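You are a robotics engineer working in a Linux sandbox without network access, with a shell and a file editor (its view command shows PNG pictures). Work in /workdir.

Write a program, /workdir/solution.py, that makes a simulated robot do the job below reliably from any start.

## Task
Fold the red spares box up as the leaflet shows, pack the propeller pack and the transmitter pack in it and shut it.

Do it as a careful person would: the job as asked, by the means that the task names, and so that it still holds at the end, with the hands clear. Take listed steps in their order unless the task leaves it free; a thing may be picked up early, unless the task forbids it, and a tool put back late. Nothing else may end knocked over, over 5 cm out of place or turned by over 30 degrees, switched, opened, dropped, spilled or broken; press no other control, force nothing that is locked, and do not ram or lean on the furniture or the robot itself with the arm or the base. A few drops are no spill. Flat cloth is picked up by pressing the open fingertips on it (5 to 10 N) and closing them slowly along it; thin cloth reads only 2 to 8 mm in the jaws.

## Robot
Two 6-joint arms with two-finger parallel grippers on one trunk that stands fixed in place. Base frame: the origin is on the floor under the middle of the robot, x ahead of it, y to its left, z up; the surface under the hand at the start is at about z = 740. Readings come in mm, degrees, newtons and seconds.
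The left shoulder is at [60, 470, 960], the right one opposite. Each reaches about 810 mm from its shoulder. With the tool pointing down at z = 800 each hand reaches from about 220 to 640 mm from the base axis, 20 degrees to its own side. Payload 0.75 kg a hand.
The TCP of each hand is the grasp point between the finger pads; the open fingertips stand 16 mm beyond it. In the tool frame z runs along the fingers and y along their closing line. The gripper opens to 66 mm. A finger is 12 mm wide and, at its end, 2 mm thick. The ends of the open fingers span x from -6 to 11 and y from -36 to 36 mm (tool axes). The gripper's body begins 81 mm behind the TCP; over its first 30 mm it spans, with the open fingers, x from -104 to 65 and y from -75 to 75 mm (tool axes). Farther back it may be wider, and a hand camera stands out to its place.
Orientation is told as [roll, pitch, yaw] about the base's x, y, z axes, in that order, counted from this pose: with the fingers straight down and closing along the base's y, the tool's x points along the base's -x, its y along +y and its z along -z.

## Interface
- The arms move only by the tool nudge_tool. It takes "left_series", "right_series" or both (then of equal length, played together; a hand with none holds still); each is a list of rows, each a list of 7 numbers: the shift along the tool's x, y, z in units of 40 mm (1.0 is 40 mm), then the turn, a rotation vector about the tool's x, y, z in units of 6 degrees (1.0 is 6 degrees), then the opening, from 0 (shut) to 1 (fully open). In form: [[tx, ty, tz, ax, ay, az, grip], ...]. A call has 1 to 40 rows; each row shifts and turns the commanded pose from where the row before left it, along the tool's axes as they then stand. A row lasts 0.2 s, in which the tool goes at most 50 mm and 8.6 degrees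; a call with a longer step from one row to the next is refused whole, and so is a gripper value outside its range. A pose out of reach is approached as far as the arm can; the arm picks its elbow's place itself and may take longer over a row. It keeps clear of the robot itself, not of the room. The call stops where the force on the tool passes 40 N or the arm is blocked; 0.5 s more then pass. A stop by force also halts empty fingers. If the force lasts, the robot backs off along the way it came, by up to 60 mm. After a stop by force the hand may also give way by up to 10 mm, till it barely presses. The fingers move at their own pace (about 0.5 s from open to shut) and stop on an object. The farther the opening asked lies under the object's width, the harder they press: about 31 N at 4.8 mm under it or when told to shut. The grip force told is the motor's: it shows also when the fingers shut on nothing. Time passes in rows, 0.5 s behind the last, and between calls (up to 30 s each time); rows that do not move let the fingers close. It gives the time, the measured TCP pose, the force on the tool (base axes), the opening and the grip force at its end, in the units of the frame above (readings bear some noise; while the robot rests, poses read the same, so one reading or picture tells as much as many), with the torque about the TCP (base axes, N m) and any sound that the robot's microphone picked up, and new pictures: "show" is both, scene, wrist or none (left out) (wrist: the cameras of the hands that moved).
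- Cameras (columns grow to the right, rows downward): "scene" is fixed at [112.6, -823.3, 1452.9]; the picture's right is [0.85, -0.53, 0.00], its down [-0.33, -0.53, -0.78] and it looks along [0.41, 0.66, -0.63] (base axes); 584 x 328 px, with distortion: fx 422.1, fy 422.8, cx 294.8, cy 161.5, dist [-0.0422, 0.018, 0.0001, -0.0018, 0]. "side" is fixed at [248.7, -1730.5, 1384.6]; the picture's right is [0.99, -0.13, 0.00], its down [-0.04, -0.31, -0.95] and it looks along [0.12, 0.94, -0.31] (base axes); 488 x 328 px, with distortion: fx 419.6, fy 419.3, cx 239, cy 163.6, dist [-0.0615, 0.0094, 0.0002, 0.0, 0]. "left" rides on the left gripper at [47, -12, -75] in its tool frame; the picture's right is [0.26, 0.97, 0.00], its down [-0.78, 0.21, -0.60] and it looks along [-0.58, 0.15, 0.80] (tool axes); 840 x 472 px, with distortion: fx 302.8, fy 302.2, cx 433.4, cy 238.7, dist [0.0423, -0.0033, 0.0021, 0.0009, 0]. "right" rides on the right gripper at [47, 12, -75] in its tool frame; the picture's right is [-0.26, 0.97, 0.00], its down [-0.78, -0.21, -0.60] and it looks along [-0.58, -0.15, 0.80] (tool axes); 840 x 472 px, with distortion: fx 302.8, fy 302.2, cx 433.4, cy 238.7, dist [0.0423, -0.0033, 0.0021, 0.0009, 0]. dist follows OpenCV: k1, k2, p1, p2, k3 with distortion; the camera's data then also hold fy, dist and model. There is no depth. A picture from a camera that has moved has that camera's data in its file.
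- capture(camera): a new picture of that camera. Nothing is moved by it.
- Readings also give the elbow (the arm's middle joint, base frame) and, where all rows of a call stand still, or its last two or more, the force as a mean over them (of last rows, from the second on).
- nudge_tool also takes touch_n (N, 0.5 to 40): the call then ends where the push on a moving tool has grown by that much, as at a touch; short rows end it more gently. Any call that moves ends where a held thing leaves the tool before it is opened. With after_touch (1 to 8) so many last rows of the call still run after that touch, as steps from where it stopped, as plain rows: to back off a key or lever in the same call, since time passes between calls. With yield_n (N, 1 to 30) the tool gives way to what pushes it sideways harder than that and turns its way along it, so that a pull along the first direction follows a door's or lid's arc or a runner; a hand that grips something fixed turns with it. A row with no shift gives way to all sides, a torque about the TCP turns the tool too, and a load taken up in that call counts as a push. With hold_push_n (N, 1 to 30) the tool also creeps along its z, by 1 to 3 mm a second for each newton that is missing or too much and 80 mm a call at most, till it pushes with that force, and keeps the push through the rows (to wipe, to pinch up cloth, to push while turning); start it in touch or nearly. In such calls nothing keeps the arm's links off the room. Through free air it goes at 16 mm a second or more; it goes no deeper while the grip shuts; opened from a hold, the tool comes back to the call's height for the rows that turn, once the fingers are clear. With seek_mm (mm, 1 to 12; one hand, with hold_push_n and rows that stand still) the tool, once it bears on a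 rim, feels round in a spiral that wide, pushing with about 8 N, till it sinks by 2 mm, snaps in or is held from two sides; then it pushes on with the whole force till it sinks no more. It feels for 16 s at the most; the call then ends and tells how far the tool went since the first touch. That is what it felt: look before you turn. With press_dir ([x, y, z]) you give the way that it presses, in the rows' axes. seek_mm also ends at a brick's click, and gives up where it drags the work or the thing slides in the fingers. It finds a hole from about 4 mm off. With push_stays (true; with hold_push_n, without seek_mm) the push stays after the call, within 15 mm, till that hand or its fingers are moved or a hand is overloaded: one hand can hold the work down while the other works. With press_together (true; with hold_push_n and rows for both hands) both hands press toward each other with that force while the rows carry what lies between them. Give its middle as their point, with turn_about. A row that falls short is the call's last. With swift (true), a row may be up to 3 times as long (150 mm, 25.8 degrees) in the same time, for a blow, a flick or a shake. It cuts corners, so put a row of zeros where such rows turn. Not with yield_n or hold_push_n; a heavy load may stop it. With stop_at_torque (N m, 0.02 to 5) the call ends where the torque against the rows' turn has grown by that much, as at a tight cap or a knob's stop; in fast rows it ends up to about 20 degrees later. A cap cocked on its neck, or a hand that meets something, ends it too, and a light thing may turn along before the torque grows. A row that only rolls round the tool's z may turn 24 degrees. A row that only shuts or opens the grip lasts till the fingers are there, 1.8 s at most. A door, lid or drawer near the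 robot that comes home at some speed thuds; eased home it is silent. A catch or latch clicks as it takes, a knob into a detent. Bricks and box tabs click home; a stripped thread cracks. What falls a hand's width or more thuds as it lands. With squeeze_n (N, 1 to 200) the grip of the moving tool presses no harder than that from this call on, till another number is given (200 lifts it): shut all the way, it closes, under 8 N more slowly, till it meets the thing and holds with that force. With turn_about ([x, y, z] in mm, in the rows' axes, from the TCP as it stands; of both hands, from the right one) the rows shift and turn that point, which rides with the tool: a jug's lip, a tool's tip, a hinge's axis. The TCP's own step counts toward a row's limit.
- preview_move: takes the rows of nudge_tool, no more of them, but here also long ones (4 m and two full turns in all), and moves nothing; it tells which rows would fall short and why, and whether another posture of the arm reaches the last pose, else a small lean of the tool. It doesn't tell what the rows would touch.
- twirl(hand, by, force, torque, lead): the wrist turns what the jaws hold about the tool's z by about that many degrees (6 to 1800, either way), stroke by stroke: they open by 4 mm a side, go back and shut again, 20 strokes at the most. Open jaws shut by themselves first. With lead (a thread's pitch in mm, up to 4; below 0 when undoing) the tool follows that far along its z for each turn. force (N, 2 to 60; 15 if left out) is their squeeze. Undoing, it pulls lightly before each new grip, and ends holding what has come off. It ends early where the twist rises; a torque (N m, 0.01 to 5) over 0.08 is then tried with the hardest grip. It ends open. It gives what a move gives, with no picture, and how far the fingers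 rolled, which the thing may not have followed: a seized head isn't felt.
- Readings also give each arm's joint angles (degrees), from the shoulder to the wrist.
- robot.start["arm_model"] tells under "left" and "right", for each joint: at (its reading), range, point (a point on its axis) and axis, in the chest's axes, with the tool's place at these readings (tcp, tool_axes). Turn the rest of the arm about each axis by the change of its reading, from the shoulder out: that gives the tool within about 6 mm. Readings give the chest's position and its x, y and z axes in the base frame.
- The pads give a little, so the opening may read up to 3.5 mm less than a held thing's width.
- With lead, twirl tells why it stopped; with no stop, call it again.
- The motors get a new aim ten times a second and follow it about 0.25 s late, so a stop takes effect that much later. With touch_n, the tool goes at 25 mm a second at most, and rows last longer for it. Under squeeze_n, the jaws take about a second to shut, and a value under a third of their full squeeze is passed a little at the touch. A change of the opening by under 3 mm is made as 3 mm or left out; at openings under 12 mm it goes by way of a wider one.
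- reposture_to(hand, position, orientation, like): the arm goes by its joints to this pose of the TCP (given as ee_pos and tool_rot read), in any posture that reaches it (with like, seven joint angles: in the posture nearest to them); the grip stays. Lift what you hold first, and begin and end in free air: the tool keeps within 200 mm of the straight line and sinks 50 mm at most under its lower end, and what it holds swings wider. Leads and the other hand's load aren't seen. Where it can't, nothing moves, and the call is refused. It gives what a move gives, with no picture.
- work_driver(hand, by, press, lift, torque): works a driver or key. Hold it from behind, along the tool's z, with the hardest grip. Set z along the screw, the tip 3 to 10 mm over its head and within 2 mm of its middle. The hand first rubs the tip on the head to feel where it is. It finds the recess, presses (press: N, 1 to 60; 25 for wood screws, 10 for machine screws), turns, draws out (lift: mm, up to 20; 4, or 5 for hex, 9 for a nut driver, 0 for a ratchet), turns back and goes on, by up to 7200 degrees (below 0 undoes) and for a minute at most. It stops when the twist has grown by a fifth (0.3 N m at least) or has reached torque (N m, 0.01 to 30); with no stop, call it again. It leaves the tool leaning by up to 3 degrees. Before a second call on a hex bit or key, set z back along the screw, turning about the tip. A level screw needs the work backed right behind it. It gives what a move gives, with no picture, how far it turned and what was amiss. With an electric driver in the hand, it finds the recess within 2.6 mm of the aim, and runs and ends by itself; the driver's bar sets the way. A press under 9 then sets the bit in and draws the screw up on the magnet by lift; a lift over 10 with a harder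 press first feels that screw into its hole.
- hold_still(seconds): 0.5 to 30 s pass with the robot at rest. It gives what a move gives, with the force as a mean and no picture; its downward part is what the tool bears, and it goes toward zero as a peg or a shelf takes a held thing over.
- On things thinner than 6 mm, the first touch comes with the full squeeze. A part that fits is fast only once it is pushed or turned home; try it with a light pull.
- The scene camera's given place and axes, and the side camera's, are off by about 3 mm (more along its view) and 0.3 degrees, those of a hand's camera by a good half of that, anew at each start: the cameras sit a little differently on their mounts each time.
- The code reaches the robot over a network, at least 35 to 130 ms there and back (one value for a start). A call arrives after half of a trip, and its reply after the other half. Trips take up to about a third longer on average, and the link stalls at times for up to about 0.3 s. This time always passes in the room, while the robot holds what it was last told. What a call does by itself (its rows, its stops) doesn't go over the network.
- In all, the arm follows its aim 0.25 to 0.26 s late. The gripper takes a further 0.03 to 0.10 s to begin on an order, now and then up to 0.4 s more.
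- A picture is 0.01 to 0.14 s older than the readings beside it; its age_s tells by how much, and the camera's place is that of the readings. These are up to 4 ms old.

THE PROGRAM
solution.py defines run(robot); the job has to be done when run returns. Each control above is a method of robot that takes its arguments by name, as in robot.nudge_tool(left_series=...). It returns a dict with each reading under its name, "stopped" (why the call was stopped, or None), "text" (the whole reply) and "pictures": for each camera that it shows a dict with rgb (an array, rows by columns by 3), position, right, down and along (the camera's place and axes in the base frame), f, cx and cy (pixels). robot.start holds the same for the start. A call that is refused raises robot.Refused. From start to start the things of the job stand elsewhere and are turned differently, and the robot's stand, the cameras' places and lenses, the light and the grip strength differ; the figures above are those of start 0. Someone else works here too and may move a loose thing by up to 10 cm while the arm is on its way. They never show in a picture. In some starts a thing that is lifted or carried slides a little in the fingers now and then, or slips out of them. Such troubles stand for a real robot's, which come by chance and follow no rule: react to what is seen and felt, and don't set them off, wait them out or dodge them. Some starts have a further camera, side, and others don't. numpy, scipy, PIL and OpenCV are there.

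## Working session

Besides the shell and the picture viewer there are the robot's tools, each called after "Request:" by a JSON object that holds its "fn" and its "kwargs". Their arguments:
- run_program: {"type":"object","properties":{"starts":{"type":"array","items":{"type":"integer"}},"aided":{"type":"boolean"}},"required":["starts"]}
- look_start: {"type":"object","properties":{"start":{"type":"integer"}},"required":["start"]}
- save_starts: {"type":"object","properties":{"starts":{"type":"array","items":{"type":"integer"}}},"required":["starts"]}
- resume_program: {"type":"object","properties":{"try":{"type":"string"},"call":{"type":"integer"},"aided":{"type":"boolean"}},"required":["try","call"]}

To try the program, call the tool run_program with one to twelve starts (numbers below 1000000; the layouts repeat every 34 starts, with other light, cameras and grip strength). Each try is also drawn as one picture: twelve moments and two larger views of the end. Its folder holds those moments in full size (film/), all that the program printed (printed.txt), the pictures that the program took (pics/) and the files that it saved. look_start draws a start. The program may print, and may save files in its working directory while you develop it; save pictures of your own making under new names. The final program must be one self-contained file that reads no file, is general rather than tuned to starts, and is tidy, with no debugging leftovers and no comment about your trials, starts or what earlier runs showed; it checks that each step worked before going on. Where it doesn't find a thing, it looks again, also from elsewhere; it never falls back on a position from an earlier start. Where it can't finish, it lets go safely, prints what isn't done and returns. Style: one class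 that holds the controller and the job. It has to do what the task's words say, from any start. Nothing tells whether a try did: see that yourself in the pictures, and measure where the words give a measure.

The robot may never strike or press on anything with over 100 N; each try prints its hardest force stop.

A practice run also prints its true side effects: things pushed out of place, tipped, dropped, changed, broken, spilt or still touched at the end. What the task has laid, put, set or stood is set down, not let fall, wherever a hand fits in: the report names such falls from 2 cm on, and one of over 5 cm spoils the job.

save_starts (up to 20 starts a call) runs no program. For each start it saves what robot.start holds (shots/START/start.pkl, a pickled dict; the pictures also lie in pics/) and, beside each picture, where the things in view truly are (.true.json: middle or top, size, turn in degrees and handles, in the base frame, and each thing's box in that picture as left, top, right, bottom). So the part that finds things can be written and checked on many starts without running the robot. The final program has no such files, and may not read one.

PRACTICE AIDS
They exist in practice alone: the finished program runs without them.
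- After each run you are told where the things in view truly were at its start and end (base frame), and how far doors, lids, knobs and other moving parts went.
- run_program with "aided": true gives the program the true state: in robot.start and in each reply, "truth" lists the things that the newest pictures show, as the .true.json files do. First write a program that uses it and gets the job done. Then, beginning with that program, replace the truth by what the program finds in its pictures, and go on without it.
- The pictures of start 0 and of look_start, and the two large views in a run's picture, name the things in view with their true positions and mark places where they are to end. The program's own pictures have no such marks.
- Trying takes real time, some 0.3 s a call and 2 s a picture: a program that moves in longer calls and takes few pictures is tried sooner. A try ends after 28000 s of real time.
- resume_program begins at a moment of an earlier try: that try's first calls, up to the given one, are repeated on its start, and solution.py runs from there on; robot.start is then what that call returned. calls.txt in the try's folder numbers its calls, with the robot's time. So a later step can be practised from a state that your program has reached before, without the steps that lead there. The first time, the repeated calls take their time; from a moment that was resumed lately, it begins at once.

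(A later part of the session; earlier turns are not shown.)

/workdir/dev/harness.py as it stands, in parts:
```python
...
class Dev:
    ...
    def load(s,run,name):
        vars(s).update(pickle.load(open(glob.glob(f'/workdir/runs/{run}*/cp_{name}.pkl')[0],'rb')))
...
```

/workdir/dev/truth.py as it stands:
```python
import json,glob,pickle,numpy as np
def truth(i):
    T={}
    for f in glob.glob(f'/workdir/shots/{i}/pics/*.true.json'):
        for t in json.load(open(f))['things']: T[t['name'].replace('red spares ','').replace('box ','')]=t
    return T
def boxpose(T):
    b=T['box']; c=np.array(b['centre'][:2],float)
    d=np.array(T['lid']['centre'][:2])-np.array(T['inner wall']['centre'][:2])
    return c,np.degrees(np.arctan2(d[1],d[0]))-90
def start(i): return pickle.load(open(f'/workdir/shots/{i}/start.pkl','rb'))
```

```bash
cd /workdir && cat dev/harness.py && cat runs/016_start17/solution.py && cat dev/mock.py
```

```text
"""dev mixin: truth, logging, checkpoints, clearance"""
import sys,pickle,os,glob
from core import *
from scipy.spatial import cKDTree
np.set_printoptions(suppress=True,precision=1,linewidth=220)
def boxpts(x,y,z,d=6):
    g=[np.linspace(a,b,max(2,int(abs(b-a)/d)+1)) for a,b in (x,y,z)]; P=np.stack(np.meshgrid(*g,indexing='ij'),-1); m=np.ones(P.shape[:3],bool); m[1:-1,1:-1,1:-1]=False
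    return P[m]
BODY={h:np.vstack([boxpts((-22,22),(-76,76),(-70,-82)),boxpts((-32,28),(-76,76),(-82,-100)),boxpts((-35,20),(-20,20),(-100,-125)),boxpts((-100,-60),(-27,27),(-88,-128)),boxpts((-60,-35),(-15,15),(-105,-122)),
      boxpts((20,62),(SIGN[h]*2,SIGN[h]*22),(-67,-86)),boxpts((-35,32),(-33,33),(-125,-225))]) for h in HANDS}
def fingerpts(g):
    out=[]
    for z in np.arange(16.8,-70,-4):
        f=lambda v:np.interp(-z,[-16.8,35,50,70],v); x0,x1,y0,y1=f([-2.8,-23,-28,-20]),f([7.3,22,28,20]),f([0,4,5,6]),f([1.3,24,27,27])
        for s in (1,-1): out.append(boxpts((x0,x1),(s*(g/2+y0),s*(g/2+y1)),(z,z),4))
    return np.unique(np.vstack(out),axis=0)
_F={}
def cloud(h,q,g):
    p,R,ax,pt=forward(h,q); g=int(round(g))
    if g not in _F: _F[g]=fingerpts(g)
    d=unit(pt[3]-pt[2]); a=unit(np.cross(d,UP)); b=np.cross(d,a)
    fore=np.array([pt[2]+d*t+(a*cos(w)+b*sin(w))*(38 if t>200 else 30) for t in range(0,301,10) for w in range(0,360,30)])
    return p+_F[g]@R.T,np.vstack([p+BODY[h]@R.T,fore])
SHORT={'right side':'rs','left side':'ls','right front ear':'rfe','left front ear':'lfe','right back ear':'rbe','left back ear':'lbe','front wall':'fw','wall top':'wt','inner wall':'iw','back wall':'bw','lid':'lid','right lid wing':'rw','left lid wing':'lw','lid flap':'fl'}
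class Dev:
    def __init__(s,robot):
        s.T={}; s.n=0; s.log=[]; s.worst=(999,999); s.out=open('o.txt','w'); sys.stdout=s.out
        super().__init__(robot)
    def read(s,r):
        super().read(r)
        for t in r.get('truth',[]): s.T[t['name'].replace('red spares ','').replace('box ','')]=t
        for k in r:
            if 'reach' in k or 'sound' in k or 'hear' in k: print('   !',s.n,k[:30],str(r[k])[:150])
        if r.get('stopped'): print('   ! STOP',s.n,r['stopped'])
    def call(s,control,**a):
        s.n+=1; r=super().call(control,**a)
        s.log.append((s.n,control,{h:dict(vars(A)) for h,A in s.arms.items()}))
        if control!='capture':
            c={h:np.vstack(cloud(h,A.q+A.offset,A.gap)) for h,A in s.arms.items()}
            d=cKDTree(c['left']).query(c['right'],distance_upper_bound=60)[0].min(); P=np.vstack(list(c.values())); st=np.hypot(np.maximum(P[:,0]-180,0),np.maximum(P[:,2]-833,0)).min()
            s.worst=(min(s.worst[0],d),min(s.worst[1],st))
        return r
    def sync(s):
        b=s.T['box']; s.place_box(*b['centre'][:2],b['yaw']+90)
    def ang(s,n):
        return s.T[{v:k for k,v in SHORT.items()}[n]].get('now',0)
    def say(s,tag,*hs):
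        now={t['name'].replace('red spares ','').replace('box ',''):t for t in s.reply.get('truth',[])}; b=s.T.get('box')
        txt=' '.join(f"{h[0]}:{s.local(s.tip(h))} e{(s.tip(h)-s.goal(h)['tip'])@s.axes} F{s.arms[h].force@s.axes} g{s.arms[h].gap:.0f}" for h in hs)
        st=f"box{b['centre'][:2]}{b['yaw']}"+(f" t{b['tilt']}" if b['tilt'] else '') if b else ''
        w=''.join(f' {n}{v:.0f}' for n,v in zip(('HH','ST'),s.worst) if v<25); s.worst=(999,999)
        print(s.n,tag,txt,st,' '.join(f"{SHORT[n]}={t['now']:.0f}" for n,t in sorted(now.items()) if 'now' in t and abs(t['now'])>.9)+w,flush=True)
    def snap(s,*cams):
        for c in cams: s.call('capture',camera=c)
    def mark(s,name):
        pickle.dump({k:v for k,v in vars(s).items() if k not in ('robot','out','log','reply')},open(f'cp_{name}.pkl','wb')); print(f'== {name} at call {s.n}',flush=True)
    def load(s,run,name):
        vars(s).update(pickle.load(open(glob.glob(f'/workdir/runs/{run}*/cp_{name}.pkl')[0],'rb')))
    def save(s): pickle.dump(s.log,open('log.pkl','wb'))
import sys; sys.path.insert(0,'/workdir/dev')
from harness import *
class J(Dev,Core):
    def hold(s,h,X,Y,lean=30,force=12):
        f=1 if h==s.front else -1; R=s.attitude(90*f,lean*f); low=TIP+vec(5,0,0)
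        s.move({h:[dict(tip=s.world(X,Y,70),R=R,at=low,gap=66),dict(tip=s.world(X,Y,12))]},free=True)
        s.move({h:[dict(tip=s.world(X,Y,3)),dict(push=-force*UP)]},step=5)
    def away(s,h):
        g=s.goal(h); s.move({h:[dict(push=0*UP),dict(tip=g['tip']+70*UP)]})
def run(robot):
    s=J(robot); s.sync()
    s.arms['right'].offset=vec(0.18,0.7,-1.05,-1.22,1.43,1.84); s.arms['left'].offset=vec(-1.3,-0.81,0.9,3.93,-0.41,2.3)
    F,B=s.front,s.back
    s.jump(F,s.world(0,-170,150),s.attitude(90,25)); s.jump(B,s.world(0,170,150),s.attitude(-90,-25)); s.say('home',F,B)
    s.hold(B,0,20,force=5); s.say('press',B); s.snap('scene')
    t=s.goal(B)['tip']
    for d in (10,20,40):
        s.move({B:dict(tip=t+[0,d,0])},step=8); s.say(f'slide{d}',B)
    s.move({B:dict(tip=t+[-20,40,0])},step=8); s.say('slide x',B)
    s.move({B:dict(R=about(2,10)@s.goal(B)['R'])},twist=2); s.say('turn',B)
    s.move({B:dict(R=about(2,-10)@s.goal(B)['R'])},twist=2); s.say('turn',B)
    s.away(B); s.sync(); s.say('up',B)
    s.hold(B,0,25,lean=40,force=14); s.say('hold',B)
    n=-s.axes[:,0]; R=s.attitude(90,20,7); H=s.world(-86.5,-25,1.4); low=vec(5,0,0)
    def P(th,r,t=0): return H+r*(n*cos(th)+UP*sin(th))+t*(n*sin(th)-UP*cos(th))
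    at=s.finger(R,n,66)+low
    s.move({F:[dict(tip=P(0,56)+70*UP,R=R,at=at,gap=66),dict(tip=P(0,56)+10*UP)]},free=True); s.say('over',F)
    s.move({F:[dict(tip=P(0,56,1.4)),dict(push=-3*UP)]},step=4); s.say('touch',F)
    s.move({F:dict(tip=s.tip(F),push=0*UP)}); s.say('rest',F)
    t=s.tip(F); s.move({F:dict(gap=56,at=s.finger(R,n,56)+low,tip=t-5*n,push=-7*n)},step=2); s.say('load',F,B)
    H=s.tip(F)-51.2*n; H[2]=s.tip(F)[2]; trim=np.zeros(3)
    for th in (8,16,26,36,46,56):
        rad=unit(P(th,1)-H); tan=unit(P(th+90,1)-H)
        s.move({F:dict(tip=P(th,51.2)+trim,push=-7*rad+min(th/10,2.5)*tan)},step=3,rest=False); s.say(f'lift{th}',F)
        e=P(th,51.2)-s.tip(F); trim+=0.6*(e-rad*(e@rad))
    s.move({F:dict(tip=s.tip(F)+8*rad,push=0*UP)}); s.say('off',F,B); s.sync()
    s.mark('lifted')
    H=s.world(-86.5,-25,1.4); th0=s.ang('ls')
    s.move({F:[dict(tip=P(th0,60)+30*UP,at=s.finger(R,n,56)),dict(tip=P(th0,58,6)),dict(tip=P(th0,44,7))]},step=8); s.say('under',F)
    for top in (70,90,105,120,135):
        s.move({F:[dict(tip=P(th,42,1.4),gap=g,at=s.finger(R,n,g),push=2.5*unit(P(th+90,1)-H)) for th in np.linspace(th0+5,top,8) for g in [np.interp(th,[40,90],[56,20])]]},step=5); s.say(f'push{top}',F,B)
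        th0=top-35
        s.move({F:[dict(tip=P(th,42,1.4),push=0*UP) for th in np.linspace(top,th0,5)]},step=5); s.say('  back',F)
    s.snap('left','right','scene'); s.call('hold_still',seconds=20); s.say('later'); s.save()
import sys,os,runpy,pickle; sys.path.insert(0,'/workdir/dev')
from kin import *
from truth import truth,start
import json,glob
class Mock:
    class Refused(Exception): pass
    def __init__(s,i):
        s.start=start(i); s.start['truth']=[t for f in glob.glob(f'/workdir/shots/{i}/pics/*.true.json') for t in json.load(open(f))['things']]
        s.cmd={h:pose_of(s.start,h) for h in SG}; s.g={h:66 for h in SG}; s.q={h:q_of(s.start,h) for h in SG}; s.t=0; s.lo={h:s.q[h].copy() for h in SG}; s.hi={h:s.q[h].copy() for h in SG}
    def reply(s):
        r=dict(s.start); r['stopped']=None; r['t']=s.t
        for h in SG:
            p,R=fk(h,s.q[h]); q=s.q[h]; r[h+'_ee_pos']=list(p); r[h+'_tool_rot']=list(rpy_of(R)); r[h+'_joint angles']=[q[0],q[1],0,*q[2:]]; r[h+'_finger_gap']=s.g[h]
            r[h+'_contact_force']=[0,0,0]
        return r
    def nudge_tool(s,**a):
        for h in SG:
            rows=a.get(h+'_series') or []; assert len(rows)<=40
            for w in rows:
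                w=np.array(w); assert np.linalg.norm(w[:3])*40<=50 and np.linalg.norm(w[3:6])*6<=8.6 and 0<=w[6]<=1,w
                p,R=s.cmd[h]; s.cmd[h]=(p+R@w[:3]*40,R@rv(w[3:6]*6)); s.g[h]=w[6]*66
                q=ik(h,*s.cmd[h],s.q[h])
                if q is None: print('MOCK out of reach',h,s.cmd[h][0],file=sys.stderr)
                else: s.q[h]=q; s.lo[h]=np.minimum(s.lo[h],q); s.hi[h]=np.maximum(s.hi[h],q)
        s.t+=1; return s.reply()
    def capture(s,camera): return s.reply()
    def preview_move(s,**a): return {"text":""}
    def hold_still(s,seconds): return s.reply()
    def reposture_to(s,hand,position,orientation,like=None):
        s.cmd[hand]=(np.array(position),rot_of(orientation)); s.q[hand]=ik(hand,*s.cmd[hand],None if like is None else np.array(like[:2]+like[3:])); return s.reply()
if __name__=='__main__':
    os.makedirs('/tmp/mock',exist_ok=True); os.chdir('/tmp/mock'); m=Mock(int(sys.argv[1]))
    runpy.run_path(sys.argv[2] if len(sys.argv)>2 else '/workdir/solution.py')['run'](m)
    for h in SG: print('ok',h,np.round(m.lo[h]),np.round(m.hi[h]),file=sys.stderr)
```

```bash
cd /workdir && cat dev/flat.py dev/kin.py dev/fitcal.py dev/truth.py dev/top.py && cat dev/ident.py | head -40; cat o.sh m.py
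```

```text
from kin import *
from scipy.ndimage import map_coordinates
from scipy.optimize import least_squares
HALF=[(0,-187.5),(32,-187.5),(33,-190.3),(63,-190.3),(64,-187.5),(80.5,-187.5),(83,-139.4),(83,-132.5),(88.5,-132.5),(88.5,-137.3),(126,-137.3),(136,-118),(136,-78.2),(137.7,-78.2),(137.7,78.2),(136,78.2),(136,118),(126,137.3),(88.5,137.3),(88.5,132.5),(82,132.5),(82,139),(96,146),(107,156),(125.5,184),(125.5,263),(82,279),(82,285.6),(78,285.6),(65,329.5),(0,329.5)]
OUT=np.array(HALF+[(-x,y) for x,y in HALF[-2:0:-1]],float)
SLOT=np.array([(30,-79),(30,-72.5),(66,-72.5),(66,-79)],float)
def samples(step=4):
    P=[];N=[]
    for poly in (OUT,SLOT,(SLOT*[-1,1])[::-1]):
        for a,b in zip(poly,np.roll(poly,-1,0)):
            L=np.linalg.norm(b-a)
            if L<8: continue
            n=int(L/step); d=(b-a)/L
            for t in np.linspace(3,L-3,n): P.append(a+d*t); N.append([d[1],-d[0]])
    return np.array(P),np.array(N)
SP,SN=samples()
def redness(rgb):
    f=rgb.astype(np.float32); return f[...,0]-0.5*(f[...,1]+f[...,2])
def fitcam(pic,T,cam,ranges=(30,20,12,6,4,3),prior=(0.1,0.25),ret=False):
    """T=(R,t) box pose. returns camera pose"""
    red=cv2.GaussianBlur(redness(pic['rgb']),(0,0),0.7); lum=cv2.GaussianBlur(pic['rgb'].astype(np.float32).mean(2),(0,0),1)
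    H,W=red.shape; x=np.zeros(6); c0,R0_=cam
    def C(x): return c0+x[:3],rv(x[3:])@R0_
    for rg in ranges:
        c,R=C(x); cb=T[0].T@(c-T[1])
        facing=((cb[:2]-SP)*SN).sum(1)>0
        P=np.c_[SP,np.where(facing,0,2.8)]@T[0].T+T[1]; Nn=np.c_[SN,0*SN[:,0]]@T[0].T; Tn=np.cross(Nn,[0,0,1])
        uv,z=project(pic,P,(c,R)); t=project(pic,P+Tn*.1,(c,R))[0]-uv; n=np.c_[-t[:,1],t[:,0]]; n/=np.linalg.norm(n,axis=1)[:,None]+1e-9
        n*=np.sign(((project(pic,P+Nn*.1,(c,R))[0]-uv)*n).sum(1))[:,None]
        ok=(z>20)&(uv[:,0]>3)&(uv[:,0]<W-4)&(uv[:,1]>3)&(uv[:,1]<H-4)
        s=np.arange(-rg-2,rg+2.1,.5); Q=uv[:,None]+s[None,:,None]*n[:,None]
        pr=map_coordinates(red,[Q[...,1],Q[...,0]],order=1,mode='nearest'); pl=map_coordinates(lum,[Q[...,1],Q[...,0]],order=1,mode='nearest')
        g=pr[:,:-4]-pr[:,4:]; g=g*(pl[:,np.minimum(np.arange(g.shape[1])+8,len(s)-1)]>45)
        k=(g*(1-0.3*np.abs(s[2:-2])/(rg+1))).argmax(1); i=np.arange(len(k)); ok&=(g[i,k]>25)&(k>0)&(k<g.shape[1]-1)
        k=np.clip(k,1,g.shape[1]-2); den=g[i,k-1]-2*g[i,k]+g[i,k+1]
        d=s[2:-2][k]+.5*np.clip(.5*(g[i,k-1]-g[i,k+1])/np.where(den<0,den,-1e9),-1,1)
        tg=uv+n*d[:,None]
        f=lambda x: np.r_[((project(pic,P[ok],C(x))[0]-tg[ok])*n[ok]).sum(1),x[:3]*prior[0],x[3:]*prior[1]]
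        sol=least_squares(f,x,loss='cauchy',f_scale=max(rg/5,.7)); x=sol.x
    r=f(x)[:-6]; cov=np.linalg.inv(sol.jac.T@sol.jac)
    return C(x),r,ok,cov
import numpy as np, cv2
from scipy.spatial.transform import Rotation as Rot
R0=np.diag([-1.,1,-1])
def rot_of(rpy): return Rot.from_euler('xyz',rpy,degrees=True).as_matrix()@R0
def rpy_of(R): return Rot.from_matrix(R@R0).as_euler('xyz',degrees=True)
def rv(v): return cv2.Rodrigues(np.radians(np.asarray(v,float)))[0]
def logR(R): return np.degrees(Rot.from_matrix(R).as_rotvec())
def Rx(a): return rv([a,0,0])
def Ry(a): return rv([0,a,0])
def Rz(a): return rv([0,0,a])
SG={'left':-1,'right':1}
def SH(side): return np.array([60.,-470.*SG[side],960.])
LW=199.8
def fk(side,q,full=False):
    """q: 6 joint angles as read (deg)"""
    s=SG[side]
    A=Rz(s*q[0]); B=A@Ry(q[1]); el=SH(side)+B@[60,0,300]
    C=B@Ry(q[2]-90); w=el+C@[300,0,0]
    D=C@Rx(s*q[3]); E=D@Ry(q[4]); F=E@Rx(s*q[5])
    p=w+F@[LW,0,0]
    R=F@np.array([[0,0,1],[0,1,0],[-1,0,0.]])
    if full:
        ax=[np.array([0,0,s*1.]),A[:,1],A[:,1],s*C[:,0],D[:,1],s*E[:,0]]
        pt=[SH(side),SH(side),el,w,w,w]
        return p,R,ax,pt
    return p,R
def ik(side,p,R,near=None):
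    s=SG[side]
    w=p-LW*R[:,2]-SH(side)
    q0=np.degrees(np.arctan2(w[1],w[0])); r=np.hypot(w[0],w[1]); d=np.hypot(r,w[2])
    a=np.hypot(60,300); b=300.
    c=(a*a+d*d-b*b)/(2*a*d)
    if c>1: return None
    up=np.degrees(np.arctan2(w[2],r)+np.arccos(c))
    q1=90-up-np.degrees(np.arctan2(60,300))
    er,ez=a*np.cos(np.radians(up)),a*np.sin(np.radians(up))
    fe=np.degrees(np.arctan2(w[2]-ez,r-er))
    q2=90-q1-fe
    C=Rz(q0)@Ry(-fe)
    F=R@np.array([[0,0,1],[0,1,0],[-1,0,0.]]).T
    M=C.T@F
    q4=np.degrees(np.arccos(np.clip(M[0,0],-1,1)))
    q3=np.degrees(np.arctan2(M[1,0],-M[2,0])); q5=np.degrees(np.arctan2(M[0,1],M[0,2]))
    q=np.array([s*q0,q1,q2,s*q3,q4,s*q5])
    if near is not None:
        alt=q.copy(); alt[3]+=180; alt[4]*=-1; alt[5]+=180
        best=None
        for c in (q,alt):
            c=c.copy()
            for j in (3,5): c[j]=near[j]+(c[j]-near[j]+180)%360-180
            if best is None or np.abs(c-near).sum()<np.abs(best-near).sum(): best=c
        q=best
    return q
def jac(side,q):
    p,R,ax,pt=fk(side,q,True)
    return np.array([np.r_[np.cross(a,p-o),a] for a,o in zip(ax,pt)]).T
def q_of(r,side):
    j=r[side+'_joint angles']; return np.array(j[:2]+j[3:])
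def pose_of(r,side): return np.array(r[side+'_ee_pos'],float),rot_of(r[side+'_tool_rot'])
def Kof(pic): return np.array([[pic['f'],0,pic['cx']],[0,pic.get('fy',pic['f']),pic['cy']],[0,0,1.]])
def cam_of(pic):
    R=np.array([pic['right'],pic['down'],pic['along']],float).T
    u,_,vt=np.linalg.svd(R)
    return np.array(pic['position'],float),u@vt
def project(pic,P,cam=None):
    c,R=cam if cam is not None else cam_of(pic)
    X=(np.asarray(P,float)-c)@R
    z=np.maximum(X[...,2],1e-3); x=X[...,0]/z; y=X[...,1]/z
    k1,k2,p1,p2,k3=pic['dist']; r2=x*x+y*y
    rr=np.minimum(r2,6.0); g=1+k1*rr+k2*rr*rr+k3*rr**3
    xd=x*g+2*p1*x*y+p2*(r2+2*x*x); yd=y*g+p1*(r2+2*y*y)+2*p2*x*y
    return np.stack([xd*pic['f']+pic['cx'],yd*pic['fy']+pic['cy']],-1),X[...,2]
def rays(pic,uv,cam=None):
    c,R=cam if cam is not None else cam_of(pic)
    n=cv2.undistortPointsIter(np.asarray(uv,float).reshape(-1,1,2),Kof(pic),np.array(pic['dist'],float),None,None,(3,30,1e-9)).reshape(-1,2)
    return c,np.c_[n,np.ones(len(n))]@R.T
import sys; sys.path.insert(0,'dev')
from flat import *
import pickle
np.set_printoptions(suppress=True,precision=2,linewidth=200)
res=pickle.load(open('dev/cal17.pkl','rb'))
def grav(h,q):
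    p,R,ax,pt=fk(h,q,True)
    ms=[(1,0.8,(pt[1]+pt[2])/2),(2,0.35,pt[2]*.7+pt[3]*.3),(3,0.42,pt[2]*.25+pt[3]*.75),(4,.12,pt[3]+50*R[:,2]),(5,.85,pt[3]+105*R[:,2]-10*R[:,0])]
    return np.array([sum(np.cross((c-pt[j])/1000,[0,0,-9.81*m])@ax[j] for k,m,c in ms if k>=j) for j in range(6)])
for h in ('right','left'):
    D=[r for r in res if r[0]==h and r[-1]]
    G=[grav(h,r[1]) for r in D]; qs=np.array([r[1] for r in D]); sg=np.sign(np.diff(qs,axis=0,prepend=qs[:1]))
    for name,use in (('off',[0]),('off+cam',[0,1]),('off+cam+grav',[0,1,2]),('+dir',[0,1,2,3]),('off+cam+signgrav',[0,1,4]),('+grav+signgrav',[0,1,2,4]),('off+cam+gain',[0,1,5]),('all',[0,1,2,3,4,5])):
        def f(x,raw=False):
            X=np.zeros((6,6)); X[use]=x.reshape(-1,6); out=[];rw=[]
            for r,g,s in zip(D,G,sg):
                _,q,pm,Rm,cam,cf,cov,_=r
                p0,R0_=fk(h,q); p1,R1=fk(h,q+X[0]+X[2]*g+X[3]*s+X[4]*np.tanh(g/0.03)+X[5]*(q-qs.mean(0))/50)
                R1=R1@rv(X[1][3:]); p1=p1+R1@X[1][:3]
                Dm=R1@R0_.T; c=p1+Dm@(cam[0]-p0); Rc=Dm@cam[1]
                e=np.r_[c-cf[0],logR(Rc@cf[1].T)]
                Lw=np.linalg.cholesky(np.linalg.inv(cov*.25+np.diag([.5,.5,.5,.1,.1,.1])**2))
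                out.append(Lw.T@e); rw.append(np.r_[e[:3]+np.cross(np.radians(e[3:]),pm-cam[0]),e[3:]])
            return np.array(rw) if raw else np.r_[np.concatenate(out),x*.2]
        s=least_squares(f,np.zeros(6*len(use)),loss='soft_l1')
        print(h,name,'cost',round(s.cost),'mad',np.median(np.abs(f(s.x,True)),0)*1.48); print(s.x.reshape(-1,6))
import json,glob,pickle,numpy as np
def truth(i):
    T={}
    for f in glob.glob(f'/workdir/shots/{i}/pics/*.true.json'):
        for t in json.load(open(f))['things']: T[t['name'].replace('red spares ','').replace('box ','')]=t
    return T
def boxpose(T):
    b=T['box']; c=np.array(b['centre'][:2],float)
    d=np.array(T['lid']['centre'][:2])-np.array(T['inner wall']['centre'][:2])
    return c,np.degrees(np.arctan2(d[1],d[0]))-90
def start(i): return pickle.load(open(f'/workdir/shots/{i}/start.pkl','rb'))
import sys; sys.path.insert(0,'/workdir/dev')
from kin import *
from truth import *
ims=[]
for i in map(int,sys.argv[1:]):
    r=start(i); S=3.; x=np.arange(900,0,-S); y=np.arange(650,-700,-S); Y,X=np.meshgrid(y,x); P=np.stack([X,Y,0*X+740],-1)
    out=np.zeros(P.shape,np.uint8)
    for c in ('scene','left'):
        pic=r['pictures'][c]; uv,z=project(pic,P); uv=uv.astype(np.float32)
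        im=cv2.remap(pic['rgb'][...,::-1].copy(),uv[...,0],uv[...,1],cv2.INTER_LINEAR); m=(im.max(2)>(50 if c=='left' else 0))&(z>50); out[m]=im[m]
    for v in range(-600,700,100): k=int((650-v)/S); cv2.line(out,(k,0),(k,8 if v%200 else 300),(0,200,0),1); cv2.putText(out,str(v),(k-10,298),0,.3,(0,255,255))
    for v in range(100,900,100): k=int((900-v)/S); cv2.line(out,(0,k),(8 if v%200 else 450,k),(0,200,0),1); cv2.putText(out,str(v),(0,k),0,.3,(0,255,255))
    cv2.putText(out,str(i),(400,20),0,.7,(0,255,255),2); ims.append(out)
while len(ims)%4: ims.append(0*ims[0])
cv2.imwrite('/workdir/view/a.png',np.vstack([np.hstack(ims[k:k+4]) for k in range(0,len(ims),4)]))
import sys; sys.path.insert(0,'/workdir/dev')
from kin import *
import pickle
np.set_printoptions(suppress=True,precision=3,linewidth=200)
def grav(h,q):
    p,R,ax,pt=fk(h,q,True)
    ms=[(1,0.8,(pt[1]+pt[2])/2),(2,0.35,pt[2]*.7+pt[3]*.3),(3,0.42,pt[2]*.25+pt[3]*.75),(4,.12,pt[3]+50*R[:,2]),(5,.85,pt[3]+105*R[:,2]-10*R[:,0])]
    return np.array([sum(np.cross((c-pt[j])/1000,[0,0,-9.81*m])@ax[j] for k,m,c in ms if k>=j) for j in range(6)])
for h in SG:
    X=[]
    for f in ('005','006'):
        for cmd,r in pickle.load(open(f'/workdir/runs/{f}_start17/log.pkl','rb')):
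            if cmd is None or h+'_torque' not in r or r.get('stopped'): continue
            q=ik(h,*pose_of(r,h),q_of(r,h)); qc=ik(h,*cmd[h],q)
            if qc is None: continue
            J=jac(h,q); t=J[:3].T@np.array(r[h+'_contact_force'])/1000+J[3:].T@np.array(r[h+'_torque'])
            X.append((qc-q,t,grav(h,q)))
    X=np.array(X); ok=np.abs(X[:,0]).max(1)<3; X=X[ok]; print(h,len(X),len(ok))
    for j in range(6):
        A=np.c_[X[:,1,j],X[:,2,j],np.ones(len(X))]; y=X[:,0,j]; w=np.ones(len(y))
        for _ in range(8):
            c=np.linalg.lstsq(A*w[:,None],y*w,rcond=None)[0]; e=y-A@c; s=1.48*np.median(abs(e))+1e-4; w=1/np.sqrt(1+(e/s/2)**2)
        print(j,'K',round(-57.3/c[0]),'deg/Nm grav',c[1:].round(3),'res',round(s,3),'tau range',np.percentile(X[:,1,j],[2,15,85,98]),'G',np.percentile(X[:,2,j],[2,98]))
#!/bin/bash
cat $(ls -d /workdir/runs/* | tail -1)/o.txt | cut -c1-${1:-200}
#!/usr/bin/env python3
"""m.py out cols scale files[:x0,y0,x1,y1]..."""
import sys,cv2,numpy as np
out,cols,sc=sys.argv[1],int(sys.argv[2]),float(sys.argv[3]); ims=[]
for f in sys.argv[4:]:
    crop=None
    if ':' in f: f,c=f.split(':'); crop=list(map(int,c.split(',')))
    im=cv2.imread(f)
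    if crop: im=im[crop[1]:crop[3],crop[0]:crop[2]]
    im=cv2.resize(im,None,fx=sc,fy=sc,interpolation=cv2.INTER_CUBIC if sc>1 else cv2.INTER_AREA)
    cv2.putText(im,f.split('/')[-1][:-4],(4,14),0,.45,(0,255,255),1); ims.append(im)
H=max(i.shape[0] for i in ims); W=max(i.shape[1] for i in ims); rows=-(-len(ims)//cols)
M=np.zeros((rows*H,cols*W,3),np.uint8)
for k,i in enumerate(ims): M[k//cols*H:k//cols*H+i.shape[0],k%cols*W:k%cols*W+i.shape[1]]=i
cv2.imwrite('/workdir/view/'+out+'.png',M)
```

View /workdir/start0/pics/000_scene.png

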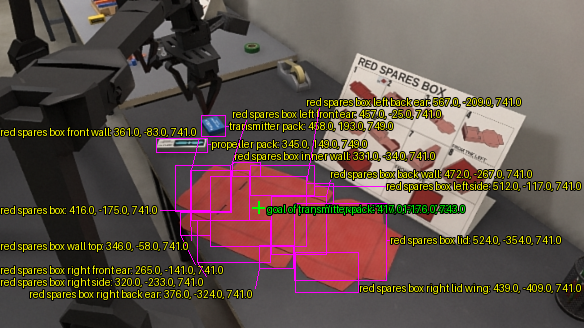

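```bash
cd /workdir && ls view runs && python3 -c "
import json,glob
for t in json.load(open(sorted(glob.glob('shots/17/pics/*scene*.true.json'))[0]))['things']: print({k:v for k,v in t.items() if k not in ('box',)})
" | cut -c1-330; cat runs/016_start17/o.txt | cut -c1-200
```

```text
runs:
003_start17
004_start17
005_start17
006_start17
007_start17
008_start17
009_start17
010_start17
011_start17
012_start17
013_start17
014_start17
015_start17
016_start17
017_start10
017_start17
017_start3

view:
a.png
b.png
layouts.png
m0.png
m1.png
m2.png
mosaic.png
{'name': 'red spares box', 'centre': [361.0, -15.0, 741.0], 'size': [173.0, 163.0, 3.0], 'yaw': 180.0, 'tilt': 0, 'foot_top_z': [740.0, 743.0]}
{'name': 'propeller pack', 'centre': [392.0, 272.0, 749.0], 'size': [134.0, 40.0, 18.0], 'yaw': -150.0, 'tilt': 0, 'foot_top_z': [740.0, 758.0]}
{'name': 'red spares box inside', 'top': [361.0, -17.0, 743.0], 'size': [146.0, 126.0], 'yaw': 180.0}
{'name': 'transmitter pack', 'centre': [654.0, 157.0, 749.0], 'size': [70.0, 50.0, 18.0], 'yaw': 97.0, 'tilt': 0, 'foot_top_z': [740.0, 758.0]}
{'name': 'red spares box right side', 'centre': [249.0, -15.0, 741.0], 'moves': 'turns', 'axis': [0.0, 1.0, 0.0], 'pivot': [274.0, -15.0, 741.0], 'now': 0.0, 'shut_open': [90.0, 0.0]}
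{'name': 'red spares box right back ear', 'centre': [249.0, -122.0, 741.0], 'handles': [[253.0, -144.0, 741.0]], 'moves': 'turns', 'axis': [-1.0, 0.0, 0.0], 'pivot': [248.0, -93.0, 741.0], 'now': 0.0, 'shut_open': [90.0, 0.0]}
{'name': 'red spares box back wall', 'centre': [361.0, -122.0, 741.0], 'moves': 'turns', 'axis': [-1.0, 0.0, 0.0], 'pivot': [361.0, -97.0, 741.0], 'now': -0.0, 'shut_open': [90.0, 0.0]}
{'name': 'red spares box right front ear', 'centre': [249.0, 93.0, 741.0], 'handles': [[253.0, 115.0, 741.0]], 'moves': 'turns', 'axis': [1.0, 0.0, 0.0], 'pivot': [248.0, 63.0, 741.0], 'now': -0.0, 'shut_open': [90.0, 0.0]}
{'name': 'red spares box front wall', 'centre': [361.0, 92.0, 741.0], 'moves': 'turns', 'axis': [1.0, 0.0, 0.0], 'pivot': [361.0, 67.0, 741.0], 'now': -0.0, 'shut_open': [90.0, 0.0]}
{'name': 'red spares box right lid wing', 'centre': [259.0, -227.0, 741.0], 'handles': [[244.0, -239.0, 741.0]], 'moves': 'turns', 'axis': [0.0, 1.0, 0.0], 'pivot': [279.0, -224.0, 741.0], 'now': 0.0, 'shut_open': [90.0, 0.0]}
{'name': 'red spares box lid', 'centre': [361.0, -224.0, 741.0], 'moves': 'turns', 'axis': [-1.0, 0.0, 0.0], 'pivot': [361.0, -148.0, 741.0], 'now': 0.0, 'shut_open': [90.0, 0.0]}
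{'name': 'red spares box wall top', 'centre': [361.0, 121.0, 741.0], 'moves': 'turns', 'axis': [1.0, 0.0, 0.0], 'pivot': [361.0, 118.0, 741.0], 'now': -0.0, 'shut_open': [90.0, 0.0]}
{'name': 'red spares box left side', 'centre': [473.0, -15.0, 741.0], 'moves': 'turns', 'axis': [0.0, -1.0, 0.0], 'pivot': [447.0, -15.0, 741.0], 'now': 0.0, 'shut_open': [90.0, 0.0]}
{'name': 'red spares box left back ear', 'centre': [473.0, -122.0, 741.0], 'handles': [[462.0, -144.0, 741.0]], 'moves': 'turns', 'axis': [-1.0, 0.0, 0.0], 'pivot': [473.0, -93.0, 741.0], 'now': 0.0, 'shut_open': [90.0, 0.0]}
{'name': 'red spares box inner wall', 'centre': [361.0, 150.0, 741.0], 'handles': [[361.0, 167.0, 741.0]], 'moves': 'turns', 'axis': [1.0, 0.0, 0.0], 'pivot': [361.0, 124.0, 741.0], 'now': -0.0, 'shut_open': [90.0, 0.0]}
{'name': 'red spares box left front ear', 'centre': [473.0, 92.0, 741.0], 'handles': [[463.0, 115.0, 741.0]], 'moves': 'turns', 'axis': [1.0, 0.0, 0.0], 'pivot': [474.0, 63.0, 741.0], 'now': -0.0, 'shut_open': [90.0, 0.0]}
2 home l:[  -2.5 -169.8  156.3] e[-2.5  0.2  6.3] F[-0.7  0.9  3.7] g66 r:[  0.9 169.8 143.4] e[ 0.9 -0.2 -6.6] F[-7.7 -5.2 -0.9] g66 box[361.0, -15.0]180.0 
4 press r:[-0.7 19.1  2.2] e[-0.7 -0.9 -0.8] F[-1.  -3.   4.1] g66 box[361.0, -15.0]180.0 
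6 slide10 r:[-1.4 14.7  2.1] e[-1.4  4.7 -0.9] F[3.1 6.2 4.7] g66 box[361.0, -11.0]180.0 
7 slide20 r:[-1.2  3.7  2.4] e[-1.2  3.7 -0.6] F[-0.1  0.4  1. ] g66 box[361.0, -1.0]180.0 
8 slide40 r:[ -1.6 -15.8   2.1] e[-1.6  4.2 -0.9] F[-1.2  2.6  6.3] g66 box[363.0, 17.0]-180.0 
9 slide x r:[ 17.5 -17.1   2.1] e[-2.5  2.9 -0.9] F[-1.7  0.1  2.6] g66 box[349.0, 18.0]-180.0 
10 turn r:[ 19.7 -17.1   2.1] e[-0.3  2.9 -0.9] F[2.8 4.  2.3] g66 box[347.0, 21.0]-179.0 
11 turn r:[ 20.6 -19.2   2.1] e[ 0.6  0.8 -0.9] F[-1.8  0.3  2.4] g66 box[347.0, 21.0]-179.0 
12 up r:[ 8.5 16.4 70.3] e[ 2.3  0.5 -2.7] F[-0.1  0.6 -0.4] g66 box[347.0, 21.0]-179.0 
14 hold r:[-0.3 25.6  2.3] e[-0.3  0.6 -0.7] F[-0.8 -3.   9.5] g66 box[347.0, 21.0]-179.0 
15 over l:[-140.3  -26.7    8.1] e[ 2.2 -1.7 -3.3] F[ 4.8 -3.8 -0.6] g66 box[347.0, 21.0]-179.0 
16 touch l:[-142.5  -23.     2.8] e[-0.   2.   2.8] F[ 5.1 -3.1  2.5] g66 box[347.0, 21.0]-179.0 
17 rest l:[-145.2  -21.2    8.5] e[-2.6  1.9  5.7] F[ 1.6 -2.4  0.3] g66 box[347.0, 21.0]-179.0 
18 load l:[-130.   -19.6    6.3] e[10.1  1.6 -2.2] F[ 2.  -2.1  1.7] g56 r:[-0.2 25.8  2.4] e[-0.2  0.8 -0.6] F[-0.9 -1.8 10.4] g66 box[347.0, 21.0]-179.0 
19 lift8 l:[-118.7  -19.     5.7] e[10.8  0.6 -7.7] F[-11.7  10.5  -2.8] g56 box[347.0, 21.0]-179.0 
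20 lift16 l:[-113.6  -19.2   12.1] e[ 13.9   0.7 -11.9] F[-10.2  10.9  -6.4] g56 box[347.0, 21.0]-179.0 
21 lift26 l:[-109.6  -19.5   22. ] e[ 14.1   0.7 -12.7] F[-9.7  9.9 -4.1] g56 box[347.0, 21.0]-179.0 
22 lift36 l:[-104.9  -20.7   27.4] e[ 14.3  -0.5 -14.6] F[-10.7  10.3  -4.7] g56 box[347.0, 21.0]-179.0 
23 lift46 l:[-101.3  -20.1   32.1] e[ 12.7  -0.6 -15.8] F[-10.7  10.2  -4.9] g56 box[347.0, 21.0]-179.0 
24 lift56 l:[-94.9 -21.2  35. ] e[ 12.9  -2.  -17.8] F[-10.6  10.2  -3.8] g56 box[347.0, 21.0]-179.0 
25 off l:[-99.9 -20.5  34.6] e[-0.5  0.7 -7. ] F[-8.8  9.1 -2.7] g56 r:[-0.1 25.9  2.4] e[-0.1  0.9 -0.6] F[-1.4 -2.2 11. ] g66 box[347.0, 21.0]-179.0 
== lifted at call 25
26 under l:[-142.3  -25.3    4.5] e[-11.8  -0.3  10.1] F[-10.9   5.6   6.4] g56 box[347.0, 21.0]-179.0 
27 push70 l:[-98.2 -25.7  35.6] e[ 3.9 -0.7 -4.8] F[ 3.4 -3.6 -1.7] g34 r:[ 1.8 25.2  2.4] e[ 1.8  0.2 -0.6] F[ 0.7 -2.4 10.6] g66 box[344.0, 22.0]-178.0 
28   back l:[-123.5  -24.6   26.2] e[-1.8  0.4  1.9] F[ 1.4 -1.2 -0.5] g34 box[344.0, 22.0]-178.0 
29 push90 l:[-83.1 -24.7  35.7] e[ 4.8  0.3 -7.7] F[-2.5  1.5 -3.4] g19 r:[ 1.8 25.3  2.4] e[ 1.8  0.3 -0.6] F[ 1.  -1.1 11.7] g66 box[344.0, 22.0]-178.0 
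30   back l:[-113.4  -25.5   36. ] e[-1.6 -0.5  1. ] F[ 8.5 -8.   0.5] g19 box[344.0, 22.0]-178.0 
31 push105 l:[-72.9 -25.3  33.7] e[ 4.1 -0.3 -8.6] F[-5.   5.1 -2.3] g20 r:[ 1.8 25.3  2.3] e[ 1.8  0.3 -0.7] F[-0.6 -2.6 11.8] g66 box[344.0, 22.0]-178.0 
32   back l:[-104.8  -24.3   41.4] e[-2.7  0.7  1. ] F[-0.1 -0.6 -0.2] g20 box[344.0, 22.0]-178.0 
33 push120 l:[-61.8 -26.3  29.8] e[ 4.9 -1.3 -8.7] F[ 3.7 -3.9 -2.2] g19 r:[ 1.8 25.4  2.3] e[ 1.8  0.4 -0.7] F[ 0.6 -1.9 11.2] g66 box[344.0, 22.0]-178.0  HH18
34   back l:[-92.6 -24.8  43.7] e[-1.   0.2  0.6] F[ 0.5 -0.1  0.3] g19 box[344.0, 22.0]-178.0 
35 push135 l:[-53.8 -27.2  24.7] e[ 3.9 -2.2 -7.4] F[ 1.6 -1.9 -2.6] g19 r:[ 1.8 25.4  2.3] e[ 1.8  0.4 -0.7] F[-0.8 -1.2 10.8] g66 box[344.0, 22.0]-178.0  HH9
36   back l:[-81.6 -24.5  44.5] e[-1.   0.5  1.5] F[ 3.3 -4.4  0. ] g19 box[344.0, 22.0]-178.0 
40 later  box[344.0, 22.0]-178.0 
```

```bash
cd /workdir && ls runs/00[1-6]*/pics | head -120 | tr '\n' ' '; cat runs/015_start17/o.txt | cut -c1-220
```

```text
runs/003_start17/pics: 000_left.json 000_left.png 000_right.json 000_right.png 000_scene.json 000_scene.png 000_side.json 000_side.png 040_right.json 040_right.png 040_scene.json 040_scene.png 042_right.json 042_right.png 043_left.json 043_left.png  runs/004_start17/pics: 000_left.json 000_left.png 000_right.json 000_right.png 000_scene.json 000_scene.png 000_side.json 000_side.png  runs/005_start17/pics: 000_left.json 000_left.png 000_right.json 000_right.png 000_scene.json 000_scene.png 000_side.json 000_side.png 002_right.json 002_right.png 004_right.json 004_right.png 005_right.json 005_right.png 007_right.json 007_right.png 008_right.json 008_right.png 010_right.json 010_right.png 011_right.json 011_right.png 013_right.json 013_right.png 014_right.json 014_right.png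 016_right.json 016_right.png 017_right.json 017_right.png 019_right.json 019_right.png 020_right.json 020_right.png 021_right.json 021_right.png 023_right.json 023_right.png 024_right.json 024_right.png 026_right.json 026_right.png 027_right.json 027_right.png 029_right.json 029_right.png 030_right.json 030_right.png 032_right.json 032_right.png 034_right.json 034_right.png 035_right.json 035_right.png 037_right.json 037_right.png 040_left.json 040_left.png 041_left.json 041_left.png 043_left.json 043_left.png 044_left.json 044_left.png 046_left.json 046_left.png 047_left.json 047_left.png 049_left.json 049_left.png 050_left.json 050_left.png 052_left.json 052_left.png 053_left.json 053_left.png 054_left.json 054_left.png 056_left.json 056_left.png 057_left.json 057_left.png 059_left.json 059_left.png 060_left.json 060_left.png 061_left.json 061_left.png 063_left.json 063_left.png 064_left.json [ 1.   0.  -0.1] [-0.  1.  0.]
2 over l:[340.8 -24.3 769.9] e[ 0.8 -1.5 -0.3] F[-4.7  6.5  4.5] g66.0 r:[472.6 -82.6 773.9] e[-1.   0.4 -0.9] F[3.2 3.2 3.6] g66.0 box [361.0, -15.0, 741.0] 180.0 t0 
3 hold l:[341.6 -25.7 759.2] e[ 1.6 -3.   3. ] F[  6.2 -10.4  13.4] g66.0 box [361.0, -15.0, 741.0] 180.0 t0 
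4 z746 [503.2 -79.9 745. ] r:[471.9 -83.  764.8] e[-0.7 -0.  -1. ] F[4.8 4.3 3. ] g66.0 box [361.0, -15.0, 741.0] 180.0 t0 
5 z744 [503.2 -80.2 744. ] r:[471.9 -83.3 763.8] e[-0.7 -0.3  0. ] F[2.7 2.4 2.6] g66.0 box [361.0, -15.0, 741.0] 180.0 t0 
6 z742 [502.  -80.8 739.5] r:[470.8 -83.8 759.5] e[-1.9 -0.8 -2.3] F[0.5 1.1 2.5] g66.0 box [361.0, -14.0, 741.0] 180.0 t0 
7 z741 [502.  -80.8 739.3] r:[470.8 -83.8 759.3] e[-1.9 -0.8 -1.5] F[-2.6 -2.4  2.2] g66.0 box [360.0, -14.0, 741.0] 180.0 t0 
8 z740 [502.1 -80.8 737.9] r:[470.8 -83.9 757.9] e[-1.8 -0.9 -1.9] F[-3.3 -3.2  4.1] g66.0 box [360.0, -14.0, 741.0] 180.0 t0 
9 z739 [502.2 -80.8 737.9] r:[471.1 -83.9 757.8] e[-1.6 -0.9 -1. ] F[-1.3 -1.3  6.3] g65.8 box [360.0, -14.0, 741.0] 180.0 t0 
10 z738 [502.1 -80.8 737.8] r:[471.1 -83.9 757.8] e[-1.5 -0.9  0. ] F[-15.1 -13.5   5.4] g65.5 box [360.0, -14.0, 741.0] 180.0 t0 
12 close [497.6 -80.  737.8] r:[472.4 -83.1 757. ] e[-0.2 -0.1 -0.8] F[2.6 2.  4.9] g53.5 box [360.0, -14.0, 741.0] 180.0 t0 
13 load [497.  -80.2 737.9] r:[471.2 -83.4 757.3] e[-1.4 -0.4 -0.5] F[21.2 12.   6.3] g55.0 l:[341.3 -24.8 759.3] e[ 1.3 -2.1  3.1] F[ 3.  -6.  16.4] g66.0 box [360.0, -14.0, 741.0] 180.0 t0 
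14 th5 [492.3 -84.3 738.2] r:[466.8 -86.8 758.1] e[-4.6 -3.8 -3.5] F[22.9 11.  -5. ] g55.0 box [357.0, -15.0, 741.0] 179.0 t0 
15 th10 [491.3 -85.3 739.2] r:[465.8 -87.8 759.1] e[-5.  -4.8 -6.9] F[16.4  6.9 -5.5] g55.0 box [356.0, -16.0, 741.0] 178.0 t0 ls=1
16 th15 [489.1 -87.8 741.4] r:[463.8 -90.1 761.6] e[-6.1 -7.1 -8.8] F[13.9  2.  -4.6] g55.0 box [355.0, -17.0, 741.0] 178.0 t0 ls=4
17 th20 [488.8 -87.9 744.4] r:[463.5 -90.2 764.6] e[ -5.1  -7.2 -10. ] F[21.4 11.8 -5.2] g55.0 box [355.0, -17.0, 741.0] 178.0 t0 ls=7
18 th30 [485.3 -91.2 750.3] r:[460.  -93.3 770.6] e[ -4.8 -10.3 -12. ] F[24.9 12.1 -5.1] g55.2 box [353.0, -18.0, 741.0] 177.0 t0 ls=14
19 th40 [482.9 -92.  756.3] r:[457.5 -94.  776.7] e[ -2.2 -11.  -13.3] F[23.1 11.1 -4. ] g55.2 box [353.0, -18.0, 741.0] 177.0 t0 ls=21
20 th50 [478.9 -92.  764.3] r:[453.5 -94.  784.5] e[  0.1 -11.  -11.7] F[21.7  9.5 -1.5] g55.0 box [353.0, -18.0, 741.0] 176.0 t0 ls=31
21 th60 [473.1 -91.3 772.7] r:[447.6 -93.4 792.6] e[  1.4 -10.4  -8.7] F[20.9  9.4  0.4] g55.0 box [353.0, -18.0, 741.0] 176.0 t0 ls=43
23 unload r:[443.1 -86.4 793.1] e[-3.  -3.4 -8.2] F[ 3.2  3.2 -2.2] g53.5 box [353.0, -18.0, 741.0] 176.0 t0 ls=18
24 off r:[457.6 -84.5 816.1] e[ 1.5 -1.5 -0.2] F[-11.4 -11.   -1.2] g53.5 box [353.0, -18.0, 741.0] 176.0 t0 ls=18
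25 later  box [353.0, -18.0, 741.0] 176.0 t0 ls=18
```

```bash
cd /workdir && cat solution.py dev/ident2.py; ls runs/017_start17
```

```text
import sys; sys.path.insert(0,'/workdir/dev')
from harness import *
class J(Dev,Core):
    def raw(s,qs,step=1.0,settle=2):
        n=int(np.ceil(max(np.abs(qs[h]-s.qc[h]).max() for h in qs)/step)); rows={h:[] for h in qs}
        for h in qs:
            for t in list(np.linspace(0,1,n+1)[1:])+[1]*settle:
                p,R=forward(h,s.qc[h]+(qs[h]-s.qc[h])*t)[:2]; p0,R0=s.arms[h].command; s.arms[h].command=(p,R)
                rows[h].append([*(R0.T@(p-p0)/40).tolist(),*(turn_of(R0.T@R)/6).tolist(),1.0])
        for k in range(0,len(rows[h]),40): s.call('nudge_tool',**{h+'_series':rows[h][k:k+40] for h in qs})
        for h in qs: s.D.append((h,qs[h],qs[h]-s.qc[h],step,s.arms[h].q.copy(),s.arms[h].force.copy())); s.qc[h]=qs[h]
def run(robot):
    s=J(robot); s.place_box(380,0,-90); s.D=[]; rng=np.random.default_rng(1)
    s.jump('left',s.world(0,-200,170),s.attitude(90,25)); s.jump('right',s.world(0,200,170),s.attitude(-90,-25))
    s.qc={h:inverse(h,*s.arms[h].command) for h in HANDS}
    for k in range(14):
        qs={}
        for h in HANDS:
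            d=330+250*((k%7) if h=='left' else 6-k%7)/6; az=rng.uniform(15,35); lean=rng.uniform(0,25); z=rng.uniform(-10,50)
            if d>480: az=rng.uniform(44,50); lean=rng.uniform(0,8)
            f=-SIGN[h]; R=s.attitude(f*(90+(k%3)*40),f*lean); w=shoulder(h)+vec(d*cos(az),-f*d*sin(az),z+70); qs[h]=inverse(h,w+199.8*R[:,2],R)
        s.raw(qs,step=3)
        sg=rng.choice([-1,1],6)
        for a,st in ((2.5,1),(-2.5,1),(2.5,.3),(-2.5,.3)): s.raw({h:qs[h]+a*sg*[.6,.8,1,1,1,1] for h in HANDS},step=st)
    pickle.dump(s.D,open('D.pkl','wb')); s.say('done')
    s.raw({'left':inverse('left',s.world(0,-200,170),s.attitude(90,25)),'right':inverse('right',s.world(0,200,170),s.attitude(-90,-25))},step=3)
    for lean in (0,20):
      for z in (0,10,20):
        R=s.attitude(-90,-lean,-7); at=s.finger(R,vec(-1,0,0),66); p0,R0=s.arms['right'].command; rows=[]
        for x in range(260,170,-5):
            p=vec(x,0,740+z)-R@at; rows.append([*(R0.T@(p-p0)/40).tolist(),*(turn_of(R0.T@R)/6).tolist(),1.0]); p0,R0=p,R
        r=robot.preview_move(right_series=rows); print(lean,z,r['text'][:330].replace('\n',' | '))
import sys,glob; sys.path.insert(0,'/workdir/dev')
from core import *
import pickle
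np.set_printoptions(suppress=True,precision=2,linewidth=200)
exec(open('dev/ident.py').read().split('for h in SG')[0])
for f in sorted(glob.glob('runs/*/D.pkl')):
  D=pickle.load(open(f,'rb'))
  for h in HANDS:
    E=[d for d in D if d[0]==h and d[3]<2]; e=np.array([d[1]-d[4] for d in E]); sg=np.sign([d[2] for d in E]); G=np.array([grav(h,d[1]) for d in E]); fast=np.array([d[3]>.5 for d in E])
    out=''
    for j in range(6):
        A=np.c_[sg[:,j],np.ones(len(E))]
        if j in(1,2,4): A=np.c_[A,G[:,j]-G[:,j].mean(),sg[:,j]*(G[:,j]-G[:,j].mean()),sg[:,j]*fast]
        c=np.linalg.lstsq(A,e[:,j],rcond=None)[0]; out+=f' |{j} {c} r{np.std(e[:,j]-A@c):.2f}'
    print(f[5:-6],h[0],G.mean(0)[[1,2]],out)
D.pkl
calls.txt
film
film.png
o.txt
pics
printed.txt
solution.py
```

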